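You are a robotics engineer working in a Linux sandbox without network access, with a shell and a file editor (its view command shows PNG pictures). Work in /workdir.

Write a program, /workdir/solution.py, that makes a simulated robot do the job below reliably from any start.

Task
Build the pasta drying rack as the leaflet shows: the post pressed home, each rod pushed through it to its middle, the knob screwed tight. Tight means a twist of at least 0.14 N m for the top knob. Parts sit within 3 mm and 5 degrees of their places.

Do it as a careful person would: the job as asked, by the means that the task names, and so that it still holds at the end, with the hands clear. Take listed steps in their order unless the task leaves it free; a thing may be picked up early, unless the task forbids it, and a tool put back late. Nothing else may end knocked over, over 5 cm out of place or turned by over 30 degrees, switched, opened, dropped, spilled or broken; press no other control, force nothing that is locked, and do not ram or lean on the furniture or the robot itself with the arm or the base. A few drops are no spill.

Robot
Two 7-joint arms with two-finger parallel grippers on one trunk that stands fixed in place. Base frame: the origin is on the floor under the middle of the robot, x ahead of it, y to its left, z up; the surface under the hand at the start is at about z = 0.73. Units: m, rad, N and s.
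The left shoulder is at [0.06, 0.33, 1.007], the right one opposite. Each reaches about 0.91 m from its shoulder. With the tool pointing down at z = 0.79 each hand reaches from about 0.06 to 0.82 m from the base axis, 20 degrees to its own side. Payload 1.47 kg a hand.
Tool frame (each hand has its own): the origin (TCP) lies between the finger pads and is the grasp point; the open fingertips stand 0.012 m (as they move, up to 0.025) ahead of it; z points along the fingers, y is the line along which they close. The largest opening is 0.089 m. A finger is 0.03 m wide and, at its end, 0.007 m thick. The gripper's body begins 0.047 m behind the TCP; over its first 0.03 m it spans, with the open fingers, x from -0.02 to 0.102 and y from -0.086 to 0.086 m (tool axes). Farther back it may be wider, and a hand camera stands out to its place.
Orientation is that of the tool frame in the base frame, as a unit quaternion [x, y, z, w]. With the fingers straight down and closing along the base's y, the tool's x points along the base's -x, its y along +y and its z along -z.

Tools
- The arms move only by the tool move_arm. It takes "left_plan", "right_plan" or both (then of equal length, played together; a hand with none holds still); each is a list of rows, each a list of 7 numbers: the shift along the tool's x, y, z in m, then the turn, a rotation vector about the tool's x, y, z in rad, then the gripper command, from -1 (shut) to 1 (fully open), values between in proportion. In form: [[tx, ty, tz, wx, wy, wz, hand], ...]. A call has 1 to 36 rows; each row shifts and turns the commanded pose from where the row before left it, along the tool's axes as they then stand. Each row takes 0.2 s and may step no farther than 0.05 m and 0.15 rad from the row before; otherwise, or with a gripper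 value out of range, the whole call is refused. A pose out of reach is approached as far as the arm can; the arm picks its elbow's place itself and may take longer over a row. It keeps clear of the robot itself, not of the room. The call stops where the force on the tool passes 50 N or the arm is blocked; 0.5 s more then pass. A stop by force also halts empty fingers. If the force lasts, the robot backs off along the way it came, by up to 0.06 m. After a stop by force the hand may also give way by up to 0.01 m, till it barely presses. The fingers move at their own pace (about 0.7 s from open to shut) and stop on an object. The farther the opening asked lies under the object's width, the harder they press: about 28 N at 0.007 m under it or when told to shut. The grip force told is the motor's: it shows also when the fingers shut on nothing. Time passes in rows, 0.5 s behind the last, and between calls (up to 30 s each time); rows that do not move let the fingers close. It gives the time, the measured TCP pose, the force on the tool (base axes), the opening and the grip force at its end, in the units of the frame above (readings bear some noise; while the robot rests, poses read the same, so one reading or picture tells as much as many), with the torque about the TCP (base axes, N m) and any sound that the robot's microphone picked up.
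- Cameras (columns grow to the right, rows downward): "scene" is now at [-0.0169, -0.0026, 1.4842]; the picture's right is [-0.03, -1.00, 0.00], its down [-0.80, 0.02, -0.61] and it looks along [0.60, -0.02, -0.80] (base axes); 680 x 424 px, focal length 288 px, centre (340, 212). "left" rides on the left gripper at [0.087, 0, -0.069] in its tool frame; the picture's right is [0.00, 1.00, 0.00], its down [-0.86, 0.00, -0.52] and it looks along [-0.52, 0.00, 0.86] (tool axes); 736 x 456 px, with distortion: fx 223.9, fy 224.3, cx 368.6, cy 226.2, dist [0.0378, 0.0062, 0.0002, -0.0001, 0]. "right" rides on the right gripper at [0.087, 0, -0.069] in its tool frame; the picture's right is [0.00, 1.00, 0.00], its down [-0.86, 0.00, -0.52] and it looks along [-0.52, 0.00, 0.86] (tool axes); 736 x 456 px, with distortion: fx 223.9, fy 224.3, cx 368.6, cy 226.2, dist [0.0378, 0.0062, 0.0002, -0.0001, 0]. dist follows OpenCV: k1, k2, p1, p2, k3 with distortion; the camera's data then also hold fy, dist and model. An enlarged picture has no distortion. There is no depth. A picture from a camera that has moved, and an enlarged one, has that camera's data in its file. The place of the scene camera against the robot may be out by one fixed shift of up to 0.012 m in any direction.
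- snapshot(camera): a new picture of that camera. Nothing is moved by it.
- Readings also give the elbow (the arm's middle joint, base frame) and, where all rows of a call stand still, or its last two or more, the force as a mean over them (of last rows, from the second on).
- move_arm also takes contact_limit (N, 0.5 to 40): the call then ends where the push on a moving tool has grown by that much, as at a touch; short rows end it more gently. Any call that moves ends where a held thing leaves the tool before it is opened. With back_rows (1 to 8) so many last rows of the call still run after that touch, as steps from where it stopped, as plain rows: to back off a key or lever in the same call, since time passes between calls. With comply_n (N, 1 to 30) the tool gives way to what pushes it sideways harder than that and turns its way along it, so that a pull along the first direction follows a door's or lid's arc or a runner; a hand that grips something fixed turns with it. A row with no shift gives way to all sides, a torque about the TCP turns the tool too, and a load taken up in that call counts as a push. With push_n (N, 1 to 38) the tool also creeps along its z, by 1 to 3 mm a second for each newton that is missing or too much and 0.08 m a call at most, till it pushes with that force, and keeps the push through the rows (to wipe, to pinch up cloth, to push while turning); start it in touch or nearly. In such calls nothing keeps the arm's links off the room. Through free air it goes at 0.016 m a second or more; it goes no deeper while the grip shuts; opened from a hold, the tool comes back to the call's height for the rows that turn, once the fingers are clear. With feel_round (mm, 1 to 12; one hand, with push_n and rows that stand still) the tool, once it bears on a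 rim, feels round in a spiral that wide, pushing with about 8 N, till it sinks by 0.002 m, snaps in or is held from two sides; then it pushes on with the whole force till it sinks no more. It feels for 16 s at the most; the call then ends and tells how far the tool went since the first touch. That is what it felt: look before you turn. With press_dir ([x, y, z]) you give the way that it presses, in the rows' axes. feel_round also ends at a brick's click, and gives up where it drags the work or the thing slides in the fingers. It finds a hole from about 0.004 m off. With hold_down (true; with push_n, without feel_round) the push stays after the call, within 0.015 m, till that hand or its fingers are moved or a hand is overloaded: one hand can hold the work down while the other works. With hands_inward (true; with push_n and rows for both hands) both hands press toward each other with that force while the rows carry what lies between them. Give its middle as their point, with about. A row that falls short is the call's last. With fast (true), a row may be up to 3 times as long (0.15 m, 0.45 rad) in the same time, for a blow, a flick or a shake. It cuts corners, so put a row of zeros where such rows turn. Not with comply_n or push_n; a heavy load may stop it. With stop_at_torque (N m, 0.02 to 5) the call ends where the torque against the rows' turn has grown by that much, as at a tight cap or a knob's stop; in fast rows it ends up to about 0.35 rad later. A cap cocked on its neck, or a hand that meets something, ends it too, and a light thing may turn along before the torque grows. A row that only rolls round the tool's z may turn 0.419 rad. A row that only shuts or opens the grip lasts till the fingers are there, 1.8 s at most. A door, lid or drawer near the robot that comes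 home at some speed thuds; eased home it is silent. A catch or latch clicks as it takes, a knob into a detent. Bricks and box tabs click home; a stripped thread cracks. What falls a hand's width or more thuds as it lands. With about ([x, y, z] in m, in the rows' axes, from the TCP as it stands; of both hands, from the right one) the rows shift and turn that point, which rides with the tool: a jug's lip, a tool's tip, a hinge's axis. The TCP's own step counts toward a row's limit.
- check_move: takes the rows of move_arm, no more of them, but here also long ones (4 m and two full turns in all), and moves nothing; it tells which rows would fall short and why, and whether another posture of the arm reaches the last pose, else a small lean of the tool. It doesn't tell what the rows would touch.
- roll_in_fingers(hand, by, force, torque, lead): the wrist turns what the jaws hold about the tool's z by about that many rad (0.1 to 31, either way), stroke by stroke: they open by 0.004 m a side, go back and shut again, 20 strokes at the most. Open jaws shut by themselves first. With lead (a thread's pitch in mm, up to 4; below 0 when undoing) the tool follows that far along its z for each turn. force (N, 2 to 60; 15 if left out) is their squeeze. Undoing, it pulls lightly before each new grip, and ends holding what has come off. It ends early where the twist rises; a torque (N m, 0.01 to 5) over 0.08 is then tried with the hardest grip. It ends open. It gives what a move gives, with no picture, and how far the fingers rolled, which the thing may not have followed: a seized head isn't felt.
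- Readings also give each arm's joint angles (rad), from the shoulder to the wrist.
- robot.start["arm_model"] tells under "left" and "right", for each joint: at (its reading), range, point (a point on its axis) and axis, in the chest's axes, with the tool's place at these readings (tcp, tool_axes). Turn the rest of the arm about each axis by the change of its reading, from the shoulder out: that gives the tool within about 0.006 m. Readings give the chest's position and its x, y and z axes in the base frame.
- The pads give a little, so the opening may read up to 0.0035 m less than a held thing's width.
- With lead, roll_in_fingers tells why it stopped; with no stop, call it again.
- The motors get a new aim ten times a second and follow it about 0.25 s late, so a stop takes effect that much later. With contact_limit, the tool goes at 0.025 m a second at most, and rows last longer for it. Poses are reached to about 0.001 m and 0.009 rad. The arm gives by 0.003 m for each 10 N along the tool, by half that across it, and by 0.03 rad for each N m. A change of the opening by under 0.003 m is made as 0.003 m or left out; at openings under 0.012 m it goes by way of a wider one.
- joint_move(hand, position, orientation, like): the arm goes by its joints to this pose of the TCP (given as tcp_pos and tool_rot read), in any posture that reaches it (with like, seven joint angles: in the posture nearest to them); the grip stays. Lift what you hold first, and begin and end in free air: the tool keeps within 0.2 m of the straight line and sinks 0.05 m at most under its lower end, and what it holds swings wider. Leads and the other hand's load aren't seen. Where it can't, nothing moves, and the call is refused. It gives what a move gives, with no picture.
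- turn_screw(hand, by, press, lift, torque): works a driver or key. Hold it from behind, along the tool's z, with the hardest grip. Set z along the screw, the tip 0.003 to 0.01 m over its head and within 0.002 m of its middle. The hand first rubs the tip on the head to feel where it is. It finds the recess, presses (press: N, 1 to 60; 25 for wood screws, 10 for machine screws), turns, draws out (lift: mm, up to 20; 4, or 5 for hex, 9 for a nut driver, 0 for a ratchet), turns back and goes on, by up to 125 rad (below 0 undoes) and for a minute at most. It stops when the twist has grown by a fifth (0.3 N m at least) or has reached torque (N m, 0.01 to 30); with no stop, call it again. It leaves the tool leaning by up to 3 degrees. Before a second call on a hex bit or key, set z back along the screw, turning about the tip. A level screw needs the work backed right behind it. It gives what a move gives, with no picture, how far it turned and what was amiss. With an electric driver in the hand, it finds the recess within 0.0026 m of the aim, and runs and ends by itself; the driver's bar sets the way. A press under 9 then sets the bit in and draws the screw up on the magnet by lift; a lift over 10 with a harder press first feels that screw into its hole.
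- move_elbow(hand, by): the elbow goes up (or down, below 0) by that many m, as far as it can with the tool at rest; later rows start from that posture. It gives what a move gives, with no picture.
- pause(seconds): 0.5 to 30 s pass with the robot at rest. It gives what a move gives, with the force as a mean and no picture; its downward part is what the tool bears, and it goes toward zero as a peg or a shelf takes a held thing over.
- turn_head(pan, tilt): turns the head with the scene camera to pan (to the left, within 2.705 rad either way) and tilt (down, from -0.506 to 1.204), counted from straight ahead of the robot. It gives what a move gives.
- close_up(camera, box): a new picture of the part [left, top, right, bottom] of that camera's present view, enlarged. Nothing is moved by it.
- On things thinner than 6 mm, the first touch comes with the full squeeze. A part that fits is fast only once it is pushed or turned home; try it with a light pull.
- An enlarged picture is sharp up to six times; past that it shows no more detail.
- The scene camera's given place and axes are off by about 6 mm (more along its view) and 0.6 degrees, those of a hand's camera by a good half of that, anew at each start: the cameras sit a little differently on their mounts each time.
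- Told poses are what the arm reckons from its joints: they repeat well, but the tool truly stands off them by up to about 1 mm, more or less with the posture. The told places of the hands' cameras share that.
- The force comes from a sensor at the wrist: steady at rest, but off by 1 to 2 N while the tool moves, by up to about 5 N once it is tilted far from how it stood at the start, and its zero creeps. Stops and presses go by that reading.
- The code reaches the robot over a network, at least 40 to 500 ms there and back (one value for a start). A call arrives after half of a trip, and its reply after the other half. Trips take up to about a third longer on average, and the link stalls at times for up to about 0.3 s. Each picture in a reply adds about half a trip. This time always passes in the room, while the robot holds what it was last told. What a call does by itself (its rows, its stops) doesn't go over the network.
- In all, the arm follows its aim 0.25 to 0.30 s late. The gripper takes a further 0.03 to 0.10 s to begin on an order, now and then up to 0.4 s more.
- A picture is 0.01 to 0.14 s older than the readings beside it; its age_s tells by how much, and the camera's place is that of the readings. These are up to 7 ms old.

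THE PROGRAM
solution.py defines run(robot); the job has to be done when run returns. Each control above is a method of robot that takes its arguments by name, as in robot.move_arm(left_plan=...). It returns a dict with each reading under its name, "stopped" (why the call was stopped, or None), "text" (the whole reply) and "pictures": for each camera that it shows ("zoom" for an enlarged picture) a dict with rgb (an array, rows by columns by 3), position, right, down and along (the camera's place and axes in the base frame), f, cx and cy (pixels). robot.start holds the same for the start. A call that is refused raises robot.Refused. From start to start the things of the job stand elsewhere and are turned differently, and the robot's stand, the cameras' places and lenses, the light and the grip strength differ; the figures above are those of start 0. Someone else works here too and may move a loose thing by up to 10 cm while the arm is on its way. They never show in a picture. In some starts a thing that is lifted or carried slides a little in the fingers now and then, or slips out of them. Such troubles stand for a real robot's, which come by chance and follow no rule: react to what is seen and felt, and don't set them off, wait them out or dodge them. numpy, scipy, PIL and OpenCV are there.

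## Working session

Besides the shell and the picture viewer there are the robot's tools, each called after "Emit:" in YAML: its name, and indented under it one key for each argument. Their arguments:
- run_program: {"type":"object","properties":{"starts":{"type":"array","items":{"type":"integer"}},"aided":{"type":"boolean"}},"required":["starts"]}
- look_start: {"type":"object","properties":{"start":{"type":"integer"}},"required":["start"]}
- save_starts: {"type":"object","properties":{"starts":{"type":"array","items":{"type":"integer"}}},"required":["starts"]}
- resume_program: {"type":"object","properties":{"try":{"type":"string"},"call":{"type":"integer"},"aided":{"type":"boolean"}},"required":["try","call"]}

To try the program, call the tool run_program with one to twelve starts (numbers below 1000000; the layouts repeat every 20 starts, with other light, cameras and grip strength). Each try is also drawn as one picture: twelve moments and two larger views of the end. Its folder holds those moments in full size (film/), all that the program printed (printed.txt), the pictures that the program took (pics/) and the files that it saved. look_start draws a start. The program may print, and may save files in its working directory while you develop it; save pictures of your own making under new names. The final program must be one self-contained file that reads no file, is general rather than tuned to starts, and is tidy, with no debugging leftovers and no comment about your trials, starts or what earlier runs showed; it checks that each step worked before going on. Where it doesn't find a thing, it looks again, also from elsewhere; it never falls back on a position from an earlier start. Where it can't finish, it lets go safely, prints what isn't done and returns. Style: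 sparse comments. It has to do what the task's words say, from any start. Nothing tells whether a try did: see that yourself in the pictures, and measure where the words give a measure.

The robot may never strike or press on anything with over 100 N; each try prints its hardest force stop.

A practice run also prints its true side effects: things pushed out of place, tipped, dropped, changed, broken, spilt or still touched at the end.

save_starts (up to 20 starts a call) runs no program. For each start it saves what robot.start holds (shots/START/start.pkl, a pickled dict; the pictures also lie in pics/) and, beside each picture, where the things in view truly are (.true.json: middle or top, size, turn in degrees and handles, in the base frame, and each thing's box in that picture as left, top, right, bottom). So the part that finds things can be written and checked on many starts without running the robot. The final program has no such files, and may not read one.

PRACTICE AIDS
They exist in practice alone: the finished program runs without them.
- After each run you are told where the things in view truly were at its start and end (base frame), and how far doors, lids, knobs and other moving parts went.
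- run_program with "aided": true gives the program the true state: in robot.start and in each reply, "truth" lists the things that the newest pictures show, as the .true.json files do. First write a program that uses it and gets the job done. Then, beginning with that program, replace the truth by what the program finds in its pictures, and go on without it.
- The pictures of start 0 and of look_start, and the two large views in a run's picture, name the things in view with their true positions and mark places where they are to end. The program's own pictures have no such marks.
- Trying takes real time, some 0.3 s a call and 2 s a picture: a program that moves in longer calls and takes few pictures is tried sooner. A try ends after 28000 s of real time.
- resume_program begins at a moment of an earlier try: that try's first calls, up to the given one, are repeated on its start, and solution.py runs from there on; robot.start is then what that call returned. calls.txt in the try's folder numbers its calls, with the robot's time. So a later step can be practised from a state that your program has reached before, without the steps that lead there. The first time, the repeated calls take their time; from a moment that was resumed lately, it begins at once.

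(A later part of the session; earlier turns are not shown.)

```bash
cd /workdir; cat dev/p2_search.py dev/p3_arm.py dev/p4_eyes.py
```

```text
LOWER, CROSS, POST = Foot(True), Foot(False), Post()
ROD = Turned("pale", [(0.004, -ROD_HALF), (ROD_RADIUS, 0.003 - ROD_HALF), (ROD_RADIUS, ROD_HALF - 0.003), (0.004, ROD_HALF)], 0.004)
KNOB = Turned("dark", [(0.0148, 0), (KNOB_RADIUS, 0.0033), (KNOB_RADIUS, 0.0217), (0.013, KNOB_HEIGHT)], 0.0015)
LYING = np.array([[0, 0, 1], [1, 0, 0], [0, 1, 0.0]])
CELL = 0.003
FLOOR_PLAN = np.stack(np.meshgrid(np.arange(0.12, 0.95, CELL), np.arange(-0.85, 0.85, CELL), indexing="ij"), -1)


def corners(shape, T):
    low, high = shape.box
    return carry(T, np.array(np.meshgrid(*zip(low, high))).reshape(3, -1).T)


def middle(shape, T):
    return carry(T, shape.box.mean(0))


def beads(shape, T):
    """A string of balls (x, y, z, radius) along a part."""
    size = np.ptp(shape.box, axis=0)
    radius = np.median(size) / 2
    along = np.linspace(-1, 1, 16) * (size.max() / 2 - radius)
    return np.column_stack([middle(shape, T) + np.outer(along, T[:3, np.argmax(size)]), np.full(16, radius)])


def at_height(z):
    return np.dstack([FLOOR_PLAN, np.full(FLOOR_PLAN.shape[:2], z)])


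def overhead(view, name, z):
    """One of the view's maps, laid flat at height z."""
    uv, _ = view.project(at_height(z))
    return sample(view.maps[name], uv.clip(-9, 9999)) * view.shows(uv, 0)


def bars(plan, length, width, gap, count):
    """The best places for a bar in a flat map, as (score, place, angle)."""
    n = int((length / 2 + gap + 0.012) / CELL)
    x, y = np.mgrid[-n:n + 1, -n:n + 1] * CELL
    best, angles = np.zeros(plan.shape), np.zeros(plan.shape)
    for angle in np.arange(0, 180, 2 if length > width else 180) * DEG:
        u, v = np.abs(x * np.cos(angle) + y * np.sin(angle)), np.abs(y * np.cos(angle) - x * np.sin(angle))
        outside = np.maximum(u - length / 2, v - width / 2) if length > width else np.hypot(u, v) - width / 2
        core, rim = ramp(-outside, -CELL / 2, CELL / 2), (outside > gap) & (outside < gap + 0.009)
        score = cv2.filter2D(plan.astype(np.float32), -1, core / core.sum() - rim / rim.sum(), borderType=cv2.BORDER_CONSTANT)
        angles[score > best] = angle
        best = np.maximum(best, score)
    found = []
    for _ in range(count):
        k = np.unravel_index(np.argmax(best), best.shape)
        found.append((best[k], FLOOR_PLAN[k], angles[k]))
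        offset = (FLOOR_PLAN - FLOOR_PLAN[k]) @ rot(EZ * angles[k])[:2, :2]
        best[(np.abs(offset[..., 0]) < length * 0.7 + 0.01) & (np.abs(offset[..., 1]) < width * 0.8 + 0.006)] = 0
    return [item for item in found if item[0] > 0.3]


def guesses(view, shape, table_z, near=None, known=()):
    """Rough poses of parts of this shape that lie on the table in the view, best first."""
    length, width, gap, z, count = {LOWER: (0.24, 0.046, 0.006, 0.018, 3), CROSS: (0.24, 0.046, 0.006, 0.022, 3),
                                    POST: (0.32, 0.036, 0.006, 0.028, 2), ROD: (0.3, 0.012, 0.004, 0.024, 12),
                                    KNOB: (0.036, 0.036, 0.008, 0.02, 4)}[shape]
    plan = overhead(view, shape.wood, table_z + z)
    if near is not None:
        plan[norm(FLOOR_PLAN - near[:2], axis=2) > 0.16 + length / 2] = 0
    cells = np.nonzero(plan > 0.05)
    plan[tuple(np.array(cells)[:, hidden_by_parts(view, at_height(table_z + z)[cells], known)])] = 0
    poses = []
    for _, (x, y), angle in bars(plan, length, width, gap, count):
        R = rot(EZ * angle) @ (LYING if shape in (POST, ROD) else np.eye(3))
        poses.append(pose(np.array([x, y, table_z + z]) - R @ shape.box.mean(0), R))
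    return poses


def hidden_by_parts(view, X, bodies):
    """Which points appear at or next to one of the bodies."""
    mask = np.zeros(view.size[::-1], np.uint8)
    for body in bodies:
        uv, depth = view.project(corners(body.shape, body.T))
        if depth.min() > 0.01:
            cv2.fillConvexPoly(mask, cv2.convexHull(uv.clip(-9999, 9999).astype(np.int32)), 1)
    mask = cv2.dilate(mask, np.ones((5, 5), np.uint8))
    u, v = np.clip(view.project(X)[0], 0, view.size - 1).astype(int).T
    return mask[v, u] > 0


def hole_darkness(views, T):
    """How much darker than their rims the post's holes look, were it at T."""
    total = []
    for view in views:
        eye = chain(view.frames)[:3, 3]
        for height, angle in PLAIN_HOLES:
            for out in (toward(angle), -toward(angle)):
                spot = carry(T, out * POST_RADIUS + EZ * (height + np.array([0, 0.003, -0.003, 0.0098, -0.0098]))[:, None])
                uv, _ = view.project(spot)
                square = unit(eye - spot[0]) @ T[:3, :3] @ out
                if square > 0.4 and view.shows(uv).all():
                    bright = sample(view.maps["bright"], uv)
                    total.append(square * np.clip(bright[3:].max() - bright[:3].mean(), 0, 0.8))
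    return sum(total) / (len(total) + 2)


def slide_to_ends(views, T, reach, bodies=(), own=None):
    """How far along itself the rod at T has to go to cover what the views show of it."""
    shifts = np.arange(-reach, reach + MM / 2, MM)
    along = np.arange(-ROD_HALF - reach - 0.02, ROD_HALF + reach + 0.02, MM)
    X, score = carry(T, np.outer(along, EZ)), -np.minimum(np.abs(shifts) / (4 * MM), 1 + np.abs(shifts) / 0.03)
    for view in views:
        eye = chain(view.frames)[:3, 3]
        aside = np.cross(unit(X - eye), T[:3, 2])
        sine = np.maximum(norm(aside, axis=1), 0.1)
        uv, depth = view.project(X + np.array([-8.5, -4, -2, 0, 2, 4, 8.5])[:, None, None] * MM * unit(aside))
        rgb, pale = sample(view.rgb, uv.clip(-9, 9999)), sample(view.maps["pale"], uv[2:5].clip(-9, 9999)).mean(0)
        core = rgb[2:5].mean(0)
        contrast = lambda a, b: ramp(norm(a - b, axis=-1) / (norm(core, axis=-1) + 20), 0.03, 0.15)
        outlined = (contrast(rgb[0], rgb[1:3].mean(0)) + contrast(rgb[6], rgb[4:6].mean(0))) / 2
        others = [body for body in (*bodies, *view.clutter) if body is not own]
        seen = sine * view.shows(uv[3]) * (depth[3] > 0.03) * ~hidden(X + ROD_RADIUS * unit(eye - X), eye, others)
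        alone = ~in_line(X, eye, [body for body in others if body.shape.wood == "pale"])
        total = np.cumsum(seen * alone * (pale * (0.5 + 0.5 * outlined) - 0.55))
        step = seen * contrast(np.roll(core, 2, 0), np.roll(core, -2, 0))
        for side in (1, -1):
            end = shifts + side * ROD_HALF
            end += side * 0.005 * np.interp(end, along, np.sqrt(1 - sine ** 2) / sine)
            score += side * np.interp(end - MM / 2, along, total) + 2 * np.interp(end, along, step * np.roll(pale, 3 * side))
    return shifts[np.argmax(score)]


def fit_lying(views, shape, T, reach=10 * MM):
    """Fits a part that lies loose, from a rough pose. Gives its pose and how well it matches."""
    def attempt(start, span, turn):
        pivot = pose(shape.box.mean(0))
        body = Body(shape, Frame(start @ pivot, 0.012, turn), Frame(inv(pivot)))
        for view in views:
            view.frames[0].T = view.frames[0].prior.copy()
        fit([(view, [body]) for view in views], span)
        return body.T, min(match(view, body) for view in views)

    if shape is POST:
        T = attempt(T, reach, [0.06, 0.06, 0])[0]
        ends = [T, T @ pose(EZ * (POST_HEIGHT - TENON[2]), rot(EX * PI)), T @ pose(EZ * POST_HEIGHT, rot(EX * PI))]
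        options = [E @ pose(EZ * slide, rot(EZ * roll)) for E in ends
                   for slide in (-0.012, -0.006, 0, 0.006, 0.012) for roll in np.arange(0, PI, 12 * DEG)]
        return attempt(max(options, key=lambda option: hole_darkness(views, option)), 5 * MM, [0.03, 0.03, 0.15])
    if shape is ROD:
        T = attempt(T, min(reach, 7 * MM), [0.04, 0.04, 0])[0]
        return attempt(T @ pose(EZ * slide_to_ends(views, T, 0.15)), 4 * MM, [0.04, 0.04, 0])
    if shape is KNOB:
        results = []
        for tilt, count in ((0, 1), (PI, 1), (0.4, 6), (PI / 2, 12)):
            for way in toward(np.arange(count) * 2 * PI / count):
                results.append(attempt(pose(middle(shape, T), rot(way * tilt)) @ pose(-shape.box.mean(0)), reach, [0.2, 0.2, 0]))
            best = max(results, key=lambda result: result[1])
            if best[1] > 0.8 and tilt:
                break
        return best
    results = [attempt(T, reach, [0.1, 0.05, 0.08])]
    for roll in (0.17, -0.17):
        if results[-1][1] < 0.85:
            results.append(attempt(results[0][0] @ spin(EX * roll), 4 * MM, [0.1, 0.05, 0.08]))
    return max(results, key=lambda result: result[1])


def recognise(view, shape, T, reach):
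    """Like fit_lying; a foot that looks more like the other foot counts for less."""
    fitted, share = fit_lying([view], shape, T, reach)
    twin = {LOWER: CROSS, CROSS: LOWER}.get(shape)
    return fitted, share * (0.6 if twin and fit_lying([view], twin, T, reach)[1] > share else 1)


ARM_LENGTH, WRIST = 0.71, 0.247  # shoulder to wrist, wrist to TCP
# Balls (x, y, z, radius) round the gripper's body, its camera and the wrist, in the tool frame.
HAND = [(0.08, 0, -0.07, 0.03), (0.04, 0, -0.09, 0.035), (0, 0.025, -0.09, 0.04), (0, -0.025, -0.09, 0.04),
        (0, 0, -0.13, 0.05), (0, 0, -0.18, 0.05), (0, 0, -0.24, 0.06)]
FINGER = [(0.002, 0.008, 0.017), (0.008, -0.02, 0.02), (0.022, -0.055, 0.025)]


class Arm:
    """One arm: keeps the commanded pose and turns goals into rows."""

    def __init__(self, robot, side):
        self.robot, self.side = robot, side
        model = robot.start["arm_model"][side]
        self.shoulder = np.add(model["point"][0], robot.start["chest position"])
        self.roll_sign = np.sign(np.dot(model["axis"][6], model["tool_axes"][2]))
        self.heard = []
        self.read(robot.start)
        self.aim = self.tcp.copy()
        self.width = FULL_OPENING
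        self.load = self.source = None  # the loose part it carries, in the tool frame, and where it took it

    def read(self, reply):
        get = lambda name: reply[f"{self.side}_{name}"]
        self.tcp = pose(get("tcp_pos"), Rotation.from_quat(get("tool_rot")).as_matrix())
        self.force = np.array(reply.get(f"{self.side}_mean force", get("contact_force")))
        self.opening = get("opening")
        self.joints = np.array(get("joint angles"))
        self.heard += [line for line in reply["text"].splitlines() if line.startswith("heard")]
        return reply["stopped"]

    def outward(self, p):
        return heading(np.asarray(p) - self.shoulder)

    def overreach(self, T):
        """How much too far from the shoulder the wrist would be with the tool at T."""
        return norm(backed(T, WRIST)[:3, 3] - self.shoulder) - ARM_LENGTH

    def balls(self, T):
        """What the hand, its load and the forearm take up with the tool at T."""
        half = max(self.width, self.opening) / 2
        balls = np.array(HAND + [(0, s * (half + y), z, radius) for y, z, radius in FINGER for s in (1, -1)])
        if self.load:
            balls = np.vstack([balls, beads(self.load.shape, self.load.T)])
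        wrist = backed(T, WRIST)[:3, 3]
        back = -toward(self.outward(wrist))
        return np.vstack([np.column_stack([carry(T, balls[:, :3]), balls[:, 3]]),
                          [*(wrist + 0.08 * back), 0.07], [*(wrist + 0.18 * back + 0.04 * EZ), 0.06]])

    def path(self, A, B, step, turn):
        """Poses from A to B; the wrist rolls the way that keeps it off its limit."""
        swing = between(A[:3, 2], B[:3, 2])
        roll = heading((rot(swing) @ A[:3, :3]).T @ B[:3, 0])
        if abs(roll) > 1.2:
            sweep = wrap(self.outward(B[:3, 3]) - self.outward(self.tcp[:3, 3]))
            done = heading((rot(between(self.tcp[:3, 2], A[:3, 2])) @ self.tcp[:3, :3]).T @ A[:3, 0])
            wrist = self.joints[6] * self.roll_sign + done + sweep
            roll = min(roll + np.array([0, 2 * PI, -2 * PI]), key=lambda r: abs(wrist + r) + 0.1 * abs(r))
        shift = B[:3, 3] - A[:3, 3]
        n = int(np.ceil(max(norm(shift) / step, np.hypot(norm(swing), roll) / turn) - 1e-6))
        return [pose(A[:3, 3] + shift * s, rot(swing * s) @ A[:3, :3] @ rot(EZ * roll * s))
                for s in np.linspace(0, 1, n + 1)[1:]]

    def trace(self, goals, step, turn):
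        return [T for A, B in zip([self.aim, *goals], goals) for T in self.path(A, B, step, turn)] or [goals[-1]]

    def plan(self, poses):
        hand = np.clip(2 * self.width / FULL_OPENING - 1, -1, 1)
        steps = [inv(A) @ B for A, B in zip([self.aim, *poses], poses)]
        return {f"{self.side}_plan": [[float(v) for v in (*S[:3, 3], *rotvec(S[:3, :3]), hand)] for S in steps]}

    def reaches(self, *goals):
        try:
            return "every row is in reach" in self.robot.check_move(**self.plan(self.trace(goals, 0.2, 0.7)[:36]))["text"]
        except self.robot.Refused:
            return False

    def play(self, poses, rest=0, **options):
        """Runs through poses; gives why it stopped, or None."""
        poses = list(poses) + [poses[-1]] * rest
        for first in range(0, len(poses), 36):
            part = poses[first:first + 36]
            stopped = self.read(self.robot.move_arm(**self.plan(part), **options))
            self.aim = self.tcp.copy() if stopped else part[-1]
            if stopped:
                return stopped
        return None

    def move(self, *goals, step=0.04, turn=0.14, **options):
        return self.play(self.trace(goals, step, turn), **options)

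    def press(self, poses, force, **options):
        """Runs through poses while pressing straight down."""
        self.play(poses, push_n=force, press_dir=[float(v) for v in -self.aim[2, :3]], **options)
        self.aim = self.tcp.copy()

    def miss(self, T):
        D = inv(T) @ self.tcp
        return norm(D[:3, 3]), norm(rotvec(D[:3, :3]))

    def go(self, *goals, **options):
        """A move through free air that has to arrive."""
        stopped = self.move(*goals, **options)
        for retries in (2, 1, 0):
            far, off = self.miss(goals[-1])
            if norm(self.force) > 12:
                self.aim = self.tcp.copy()
                self.move(pose(unit(self.force) * 0.01) @ self.aim)
                raise Trouble(f"the {self.side} hand has met something")
            if stopped or not retries or far > 0.05 or (far < 2 * MM and off < 0.015):
                break
            self.aim = self.tcp.copy()
            stopped = self.move(goals[-1], **options)
        if far > 5 * MM or off > 0.04:
            self.aim = self.tcp.copy()
            raise Trouble(f"the {self.side} hand fell short by {far:.3f} m ({stopped or 'out of reach'})")

    def trim(self, goal, step=0.01):
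        """A short, wary move that ends as near to goal as the arm can."""
        self.go(goal, step=step, rest=2, contact_limit=8)
        for _ in range(2):
            far, off = self.miss(goal)
            if far < 0.8 * MM and off < 0.008:
                break
            D = inv(goal) @ self.tcp
            self.aim = goal @ pose(0.6 * D[:3, 3], rot(0.6 * rotvec(D[:3, :3])))
            self.move(goal, rest=2, contact_limit=8)

    def take_posture(self, T, joints):
        """Goes to T by the joints, in the posture nearest to these."""
        with suppress(self.robot.Refused):
            self.read(self.robot.joint_move(hand=self.side, like=joints, position=T[:3, 3].tolist(),
                                            orientation=Rotation.from_matrix(T[:3, :3]).as_quat().tolist()))
        self.aim = self.tcp.copy()

    def roll(self, by, torque):
        """Turns the knob between the fingers. Gives whether the twist rose to the torque."""
        stopped = self.read(self.robot.roll_in_fingers(hand=self.side, by=by, torque=torque, lead=float(np.sign(by)) * KNOB_PITCH))
        self.aim, self.width = self.tcp.copy(), self.opening
        return "torque" in (stopped or "")

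    def grip(self, width):
        self.width = width
        self.play([self.aim])
        return self.opening

    def rest(self):
        self.read(self.robot.pause(seconds=0.5))
        self.aim = self.tcp.copy()


class Eyes:
    """The three cameras and how each sits on its mount."""

    def __init__(self, robot, arms, rods):
        self.robot, self.arms, self.rods = robot, arms, rods
        pictures = robot.start["pictures"]
        self.wide = {name: dict(pic, rgb=None, size=pic["rgb"].shape[1::-1]) for name, pic in pictures.items()}
        self.table = {name: table_colour(pic["rgb"]) for name, pic in pictures.items()}
        self.nominal = {side: inv(arm.tcp) @ camera_pose(self.wide[side]) for side, arm in arms.items()}
        self.nominal["scene"] = np.eye(4)
        self.mount = {name: Frame(T) for name, T in self.nominal.items()}

    def box(self, name, points, margin):
        """The part of the camera's picture that holds the points."""
        pic = self.wide[name]
        size = np.array(pic["size"], float)
        if points is None:
            return [0.0, 0.0, *map(float, size)]
        stance = self.arms[name].tcp if name in self.arms else camera_pose(pic)
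        c = carry(inv(stance @ self.mount[name].T), points)
        depth = np.maximum(c[:, 2:], 0.02)
        spots = np.concatenate([c[:, :2] + s * margin for s in (1, -1)]) / np.tile(depth, (2, 1))
        r2 = np.minimum(np.sum(spots ** 2, 1, keepdims=True), 4)
        k1, k2 = pic.get("dist", (0, 0))[:2]
        uv = np.clip(spots * (1 + k1 * r2 + k2 * r2 ** 2) * pic["f"] + [pic["cx"], pic["cy"]], 0, size)
        extent = size * np.clip((np.ptp(uv, axis=0) / size).max(), 1 / 6, 1)
        corner = np.clip((uv.min(0) + uv.max(0) - extent) / 2, 0, size - extent)
        return [float(v) for v in (*corner, *(corner + extent))]

    def view(self, name, points=None, margin=0.012):
        pic = self.robot.close_up(camera=name, box=self.box(name, points, margin))["pictures"]["zoom"]
        stance = Frame(camera_pose(pic) @ inv(self.nominal[name]), 0.5 * MM, 0.001)
        hands = [Body(Gripper(arm.opening), Frame(arm.tcp)) for arm in self.arms.values()]
        return View(pic, [stance, self.mount[name]], self.table[name], [*hands, *self.rods.values()])

    def stand(self, arm, target, azimuth, lean, distance):
        """The tool pose from which the hand's camera sees the target clear of the fingers."""
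        away = (target - arm.shoulder) * [1, 1, 0]
        R = rot(np.cross(unit(away), EZ) * np.clip(2.5 * (norm(away) - 0.58), 0, 0.5)) @ down(azimuth, lean)
        eye = target - distance * R @ rot(EY * -0.26) @ EZ
        return pose(eye - R @ self.mount[arm.side].T[:3, 3], R)
```

```bash
cd /workdir; cat dev/p5_bench.py
```

```text
NAMES = {LOWER: "lower foot", CROSS: "cross foot", POST: "post", ROD: "rod", KNOB: "knob"}
GOOD_MATCH = 0.6
ELBOW_OUT = [0.86, -0.78, -0.84, 2.18, -0.56, 1.55, 0.2]
TURNED_OVER = [0.86 - PI, 0.78, PI - 0.84, 2.18, -0.56, 1.55, 0.2]  # the same, with the shoulder the other way round
CROSSING, OVER_RACK = 0.115, 0.42  # heights above the table


class Mover:
    """Moving the arms round the growing rack."""

    def __init__(self, robot):
        self.robot = robot
        self.arms = self.left, self.right = Arm(robot, "left"), Arm(robot, "right")
        self.left.heard = self.right.heard
        self.table = 0.73
        self.rack = self.post = self.knob = None
        self.built, self.rods = [], {}

    @property
    def parts(self):
        return [*self.built, *self.rods.values()]

    def from_rack(self, p):
        return (np.asarray(p) - self.rack.T[:3, 3]) * [1, 1, 0]

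    def clearance(self, arm, poses):
        """How far the arm stays off the rack at each pose."""
        if not self.post:
            return np.ones(len(poses))
        rack = np.vstack([beads(body.shape, body.T) for body in (*self.parts, self.knob) if body])
        return np.array([np.min(cdist(balls[:, :3], rack[:, :3]) - balls[:, 3:] - rack[:, 3]) for balls in map(arm.balls, poses)])

    def suits(self, arm, *poses):
        return max(map(arm.overreach, poses)) < 0.01 and self.clearance(arm, poses).min() > 0.01

    def lifted(self, arm, T, height, radius=0.0):
        """T, at least this high over the table and this far from the post, and drawn in to the arm's reach."""
        away = self.from_rack(T[:3, 3]) if radius else EX
        moved = pose(unit(away) * max(radius - norm(away), 0) + EZ * max(self.table + height - T[2, 3], 0)) @ T
        excess = max(arm.overreach(moved) - max(arm.overreach(T), -0.01), 0)
        return pose(-1.3 * excess * toward(arm.outward(moved[:3, 3]))) @ moved

    def route(self, arm, start, goal, height, radius=0.0):
        low = min(height, 0.08)
        out, back = ([self.lifted(arm, T, *place) for place in ((low, 0), (low, radius), (height, radius))] for T in (start, goal))
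        across = [self.lifted(arm, T, height, radius) for T in arm.path(out[-1], back[-1], 0.2, 0.7)]
        return [*out, *across, *back[::-1], goal]

    def routes(self, arm, goal, height):
        """Ways to goal that keep off the rack: straight or round it, then over it."""
        for top in (height, OVER_RACK) if self.post else (height,):
            for radius in (0, 0.25, 0.32):
                way = self.route(arm, arm.aim, goal, top, radius)
                poses = np.array([arm.aim, *arm.trace(way, 0.015, 0.1)])
                gone = np.r_[0, np.cumsum(norm(np.diff(poses[:, :3, 3], axis=0), axis=1))]
                room = self.clearance(arm, poses)
                near_ends = np.minimum(room[0] + 0.2 * gone, room[-1] + 0.2 * (gone[-1] - gone))
                if np.all(room >= np.minimum(near_ends - 0.005, 0.02)):
                    yield way
                    break

    def travel(self, arm, *choices, height=CROSSING, **options):
        """Goes to the first choice in reach, in another posture if need be, and gives its number.
        A choice is a pose, or a list of it and the poses that have to be in reach from it."""
        for posture in (None, ELBOW_OUT, TURNED_OVER) if choices else ():
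            if posture:
                self.park(arm, posture=posture)
            for number, choice in enumerate(choices):
                goal, *onward = np.reshape(choice, (-1, 4, 4))
                for way in self.routes(arm, goal, height):
                    if arm.reaches(*way, *onward):
                        arm.go(*way, **options)
                        return number
        raise OutOfReach(f"the {arm.side} hand found no way")

    def carrying_height(self, goal):
        return max(goal[2, 3] - self.table, CROSSING)

    def bring(self, arm, choices):
        return self.travel(arm, *choices, height=self.carrying_height(choices[0][0]), step=0.025, turn=0.1, rest=1)

    def parking(self, arm):
        return pose(arm.shoulder * [1, 1, 0] + [0.33, 0.12 * np.sign(arm.shoulder[1]), self.table + 0.32], down(0))

    def park(self, *arms, posture=ELBOW_OUT):
        for arm in arms:
            home = self.parking(arm)
            if arm.miss(home)[0] > 0.01:
                ways = list(self.routes(arm, home, 0.3)) or [self.route(arm, arm.aim, home, OVER_RACK)]
                arm.move(*next((way for way in ways if arm.reaches(*way)), ways[0]))
                arm.aim = arm.tcp.copy()
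            if arm.miss(home)[0] > 0.2:
                raise Trouble(f"the {arm.side} hand could not draw back")
            if arm.miss(home)[0] > 0.01 or norm(arm.joints - posture) > 0.3:
                arm.take_posture(home, posture)

    def let_go(self, arm, opening=FULL_OPENING):
        arm.grip(opening)
        arm.load = None
        arm.move(backed(arm.aim, 0.06))

    def lower(self, arm, floor):
        """Goes down till something is touched. Gives how far above floor that was."""
        arm.move(raised(arm.aim, floor - 0.012 - arm.aim[2, 3]), step=0.004, contact_limit=4)
        return arm.tcp[2, 3] - floor

    def put_down(self, arm, *goals):
        """Sets the held part on the table with the tool at one of the goals, warily, as it may have slipped."""
        floor, is_rod = goals[0][2, 3], arm.load.shape is ROD
        with suppress(Trouble):
            self.travel(arm, *(raised(goal, 0.04) for goal in goals), contact_limit=10,
                        height=max(self.carrying_height(arm.aim), 0.32 * is_rod))
        if self.lower(arm, floor) > 0.07 and is_rod:
            self.tip_over(arm, floor)
        self.let_go(arm, arm.opening + 0.008)

    def tip_over(self, arm, floor):
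        """Lays down a rod that hangs from the fingers, by drawing the hand aside while its end rests on the table."""
        along = toward(heading(arm.aim[:3, 0]))
        arm.move(raised(arm.aim, 0.04), pose(0.04 * EZ - 0.12 * along) @ arm.aim)
        for _ in range(4):
            if self.lower(arm, floor) < 0.05:
                break
            arm.press(arm.trace([pose(0.07 * along) @ arm.aim], 0.0025, 0.1), 3)

    def free(self, arm):
        """Lays back what the hand carries, or lets go of what it holds in the rack."""
        arm.rest()
        if arm.load and arm.opening > 0.005:
            arm.move(raised(arm.aim, 0.05), step=0.01, contact_limit=10)
            self.put_down(arm, arm.source)
        elif arm.miss(self.parking(arm))[0] > 0.01:
            self.let_go(arm, min(arm.opening + 0.02, FULL_OPENING))
        arm.load = None

    def recover(self):
        for arm in self.arms:
            self.free(arm)
            self.park(arm)


class Bench(Mover):
    """Finding, taking and measuring parts."""

    def __init__(self, robot):
        super().__init__(robot)
        self.eyes = Eyes(robot, {arm.side: arm for arm in self.arms}, self.rods)
        self.last_rod = None

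    def table_view(self):
        area = [(x, y, self.table) for x in (0.25, 0.85) for y in (-0.7, 0.7)]
        return self.eyes.view("scene", np.array(area))

    def bare_spots(self, radius, own=None):
        """Places on the table and how much bare wood lies round each, the part own aside."""
        view = self.table_view()
        wood, dark, pale = (overhead(view, name, self.table) for name in ("wood", "dark", "pale"))
        bare, cells = wood - dark - pale > 0.4, at_height(self.table)
        if own:
            local = np.abs(carry(inv(own.T), cells) - own.shape.box.mean(0))[..., :2]
            bare |= np.all(local < np.ptp(own.shape.box, axis=0)[:2] / 2 + 0.04, axis=2) & (wood > 0.3)
        room = cv2.distanceTransform(cv2.medianBlur(bare.astype(np.uint8), 5), cv2.DIST_L2, 5) * CELL
        return cells.reshape(-1, 3), np.minimum(room.ravel(), radius)

    def spot(self, camera, shape):
        """Rough poses of the loose parts of a shape that a camera shows within reach, the likeliest first.
        Of the rods, any that lie across the others come first, then those near the rack."""
        view = self.table_view() if camera == "scene" else self.eyes.view(camera)
        found = [T for T in guesses(view, shape, self.table, known=self.parts)
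                 if min(norm((middle(shape, T) - arm.shoulder)[:2]) for arm in self.arms) < 0.78]
        if shape is ROD:
            in_line_with_rest = lambda T: np.median([norm(np.cross(T[:3, 2], U[:3, 2])) for U in found]) < 0.06
            found = sorted(found, key=lambda T: (in_line_with_rest(T), norm(self.from_rack(T[:3, 3]))))
        rated = [recognise(self.eyes.view(camera, corners(shape, T), 0.04), shape, T, 15 * MM) for T in found[:4]]
        if shape is not ROD:
            rated.sort(key=lambda item: -item[1])
        return [T for T, share in rated if share > 0.3]

    def sightings(self, arm, shape):
        """Rough poses of loose parts of a shape: by the head first, then by the hand from several places."""
        if shape is ROD and self.last_rod is not None:
            yield self.last_rod
        self.park(arm)
        yield from self.spot("scene", shape)
        side = np.sign(arm.shoulder[1])
        for x, y in ((0.4, 0.38), (0.52, 0.5), (0.28, 0.25)):
            with suppress(OutOfReach):
                self.travel(arm, pose((x, y * side, self.table + 0.34), down(0, -0.45)), height=0.34, rest=1)
            yield from self.spot(arm.side, shape)

    def viewpoints(self, arm, shape, T, azimuth):
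        centre, distance = middle(shape, T), 0.19 + np.ptp(shape.box, axis=0).max() / 3
        best = 0.1 if shape is KNOB else -0.3
        angles = sorted(product(np.arange(-3, 5) * PI / 4, (-0.3, 0.1, 0.5, -0.7)), key=lambda a: abs(a[0]) + 3 * abs(a[1] - best))
        poses = (self.eyes.stand(arm, centre, azimuth + turn, lean, distance) for turn, lean in angles)
        return [view for view in poses if self.suits(arm, view)][:8]

    def examine(self, arm, shape, T, grasps):
        """Looks at a sighting from above. Gives the part's pose and the view, or None."""
        long = np.argmax(np.ptp(shape.box, axis=0))
        for _ in range(3):
            centre, axis = middle(shape, T), T[:3, long] * (shape is not KNOB)
            self.travel(arm, *self.viewpoints(arm, shape, T, heading(grasps(T)[0][:3, 0])), rest=1)
            near = guesses(self.eyes.view(arm.side, corners(shape, T), 0.12), shape, self.table, centre, self.parts)
            for T in sorted(near, key=lambda T: norm(middle(shape, T) - centre) + 0.2 * norm(np.cross(axis, T[:3, long])))[:3]:
                view = self.eyes.view(arm.side, corners(shape, T), 0.025)
                T, share = recognise(view, shape, T, 10 * MM)
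                if share > GOOD_MATCH:
                    break
            else:
                return None
            if norm(middle(shape, T) - centre) < 0.045:
                return T, view
        return None

    def close_in(self, arm, T, grasps, onward):
        """Goes to just before the first grasp from which the part at T can be taken on. Gives that grasp."""
        grasps = [G for G in grasps if self.suits(arm, G, backed(G, 0.07))][:8]
        choices = [[backed(G, 0.07), G] + (then and self.route(arm, G, then[0], self.carrying_height(then[0])) + then[1:])
                   for G in grasps for then in onward(inv(G) @ T)]
        return choices[self.travel(arm, *choices, height=0.07, rest=1)][1]

    def take(self, arm, shape, goal, width):
        """Goes down to goal and grips. Gives whether the part is between the fingers."""
        opening = arm.width
        stopped = arm.move(backed(goal, 0.05), backed(goal, 0.006 * (shape is ROD)), step=0.02, contact_limit=6)
        if shape is ROD and arm.miss(goal)[0] < 0.009:
            arm.grip(width + 0.0035)  # the fingers are thicker above their tips and must pass the next rod
            stopped = arm.move(goal, step=0.003, contact_limit=6)
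        if (stopped and arm.miss(goal)[0] > 3 * MM) or abs(arm.grip(0) - width + 0.0015) > 0.004:
            self.let_go(arm, opening)
            return False
        return True

    def pick(self, arm, shape, grasps, width, opening, onward=lambda held: [[]]):
        """Finds a loose part and takes it by one of grasps(its pose) that lets the tool go on to
        one of onward(its pose in the hand). Gives that pose."""
        missed = []
        untried = lambda G: all(norm(G[:3, 3] - M[:3, 3]) > 0.015 or abs(G[:3, 1] @ M[:3, 1]) < 0.92 for M in missed)
        for T in self.sightings(arm, shape):
            arm.width = opening
            with suppress(OutOfReach):
                for _ in range(5):
                    seen = self.examine(arm, shape, T, grasps)
                    if not seen:
                        break
                    T, first_view = seen
                    grasp = self.close_in(arm, T, filter(untried, grasps(T)), onward)
                    body, view = Body(shape, Frame(T, 0.003, 0.02)), self.eyes.view(arm.side, corners(shape, T))
                    fit([(first_view, [body]), (view, [body])], 3 * MM)
                    if match(view, body) < GOOD_MATCH:
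                        continue
                    goal = body.T @ inv(T) @ grasp
                    if self.take(arm, shape, goal, width):
                        arm.source, arm.load = goal, Body(shape, Frame(inv(arm.tcp) @ body.T))
                        return arm.load.T
                    missed.append(goal)
        raise Trouble(f"no {NAMES[shape]} could be picked up")

    def in_hand(self, arm, shape, held):
        """Measures how a held part sits in the fingers."""
        view = self.eyes.view(arm.side, corners(shape, arm.tcp @ held), 0.02)
        body = Body(shape, view.frames[0], Frame(held, [0.006, 0.002, 0.006], 0.05))
        fit([(view, [body])], 8 * MM)
        if arm.opening < 0.005 or match(view, body) < GOOD_MATCH:
            raise Trouble(f"the {NAMES[shape]} has slipped")
        return body.frames[1].T

    def measure(self, views, extra=(), reach=4 * MM):
        """Fits the rack, and the extra bodies with it. Gives how well the feet match in the best view."""
        self.rack.T = levelled(raised(self.rack.T, self.table - self.rack.T[2, 3]))
        self.rack.restart([0.003, 0.003, 0.001], [0.002, 0.002, 0.03])
        self.eyes.mount["scene"].restart(0.001, 0.001)
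        fit([(view, self.built + list(extra)) for view in views], reach)
        self.eyes.mount["scene"].restart()
        self.rack.restart()
        return max(match(view, foot, [*self.built, *extra]) for view in views for foot in self.built[:2])

    def sight(self, arm, shape, held, views):
        """Measures the rack and a held part together. Gives the part's pose in the hand."""
        for doubt in (1, 3):
            part = Body(shape, Frame(arm.tcp, 0.003 * doubt, 0.03 * doubt), Frame(held))
            feet = self.measure(views, [part], 4 * MM * doubt)
            slide = slide_to_ends(views, part.T, 0.03, self.built) if shape is ROD else 0
            if abs(slide) > 4 * MM:
                part.frames[1].T = held @ pose(EZ * slide)
                feet = self.measure(views, [part])
            if min(feet, max(match(view, part, self.built) for view in views)) > GOOD_MATCH:
                return inv(arm.tcp) @ part.T
        raise Trouble(f"the {NAMES[shape]} has slipped" if feet > GOOD_MATCH else "the rack is not where it was")

    def rack_points(self):
        top = 0.36 if self.post else 0.04
        return carry(self.rack.T, [(x, y, z) for x in (-0.12, 0.12) for y in (-0.12, 0.12) for z in (0, top)])

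    def rack_guesses(self, before):
        yield before
        for T in guesses(self.table_view(), LOWER, self.table, before[:3, 3]):
            turn = wrap(heading(T[:3, 0]) - heading(before[:3, 0]), PI / min(len(self.built), 2))
            yield pose([*T[:2, 3], self.table], rot(EZ * turn) @ before[:3, :3])

    def find_rack(self):
        """Looks for the rack afresh, in case it has been shifted."""
        before = self.rack.T.copy()
        for start in self.rack_guesses(before):
            self.rack.T = start
            view = self.eyes.view("scene", self.rack_points(), 0.03)
            self.rack.restart([0.01, 0.01, 0], [0, 0, 0.08])
            fit([(view, self.built)], 12 * MM)
            if self.measure([view]) > GOOD_MATCH:
                return
        self.rack.T = before
        raise Trouble("the rack can't be made out")

    def from_side(self, target, points):
        """A view by the left hand from beside the target."""
        arm, goals = self.left, []
        arm.width = 0.01
        for azimuth in (1.7, 2.1, 1.3):
            R = down(azimuth - PI / 2) @ rot(-EX * 0.45)
            goals.append(pose(target + 0.19 * toward(azimuth) + 0.14 * EZ - R @ self.eyes.mount[arm.side].T[:3, 3], R))
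        if min(arm.miss(goal)[0] for goal in goals) > 0.01:
            self.travel(arm, *goals, height=goals[0][2, 3] - self.table, rest=2)
        return self.eyes.view(arm.side, points)
```

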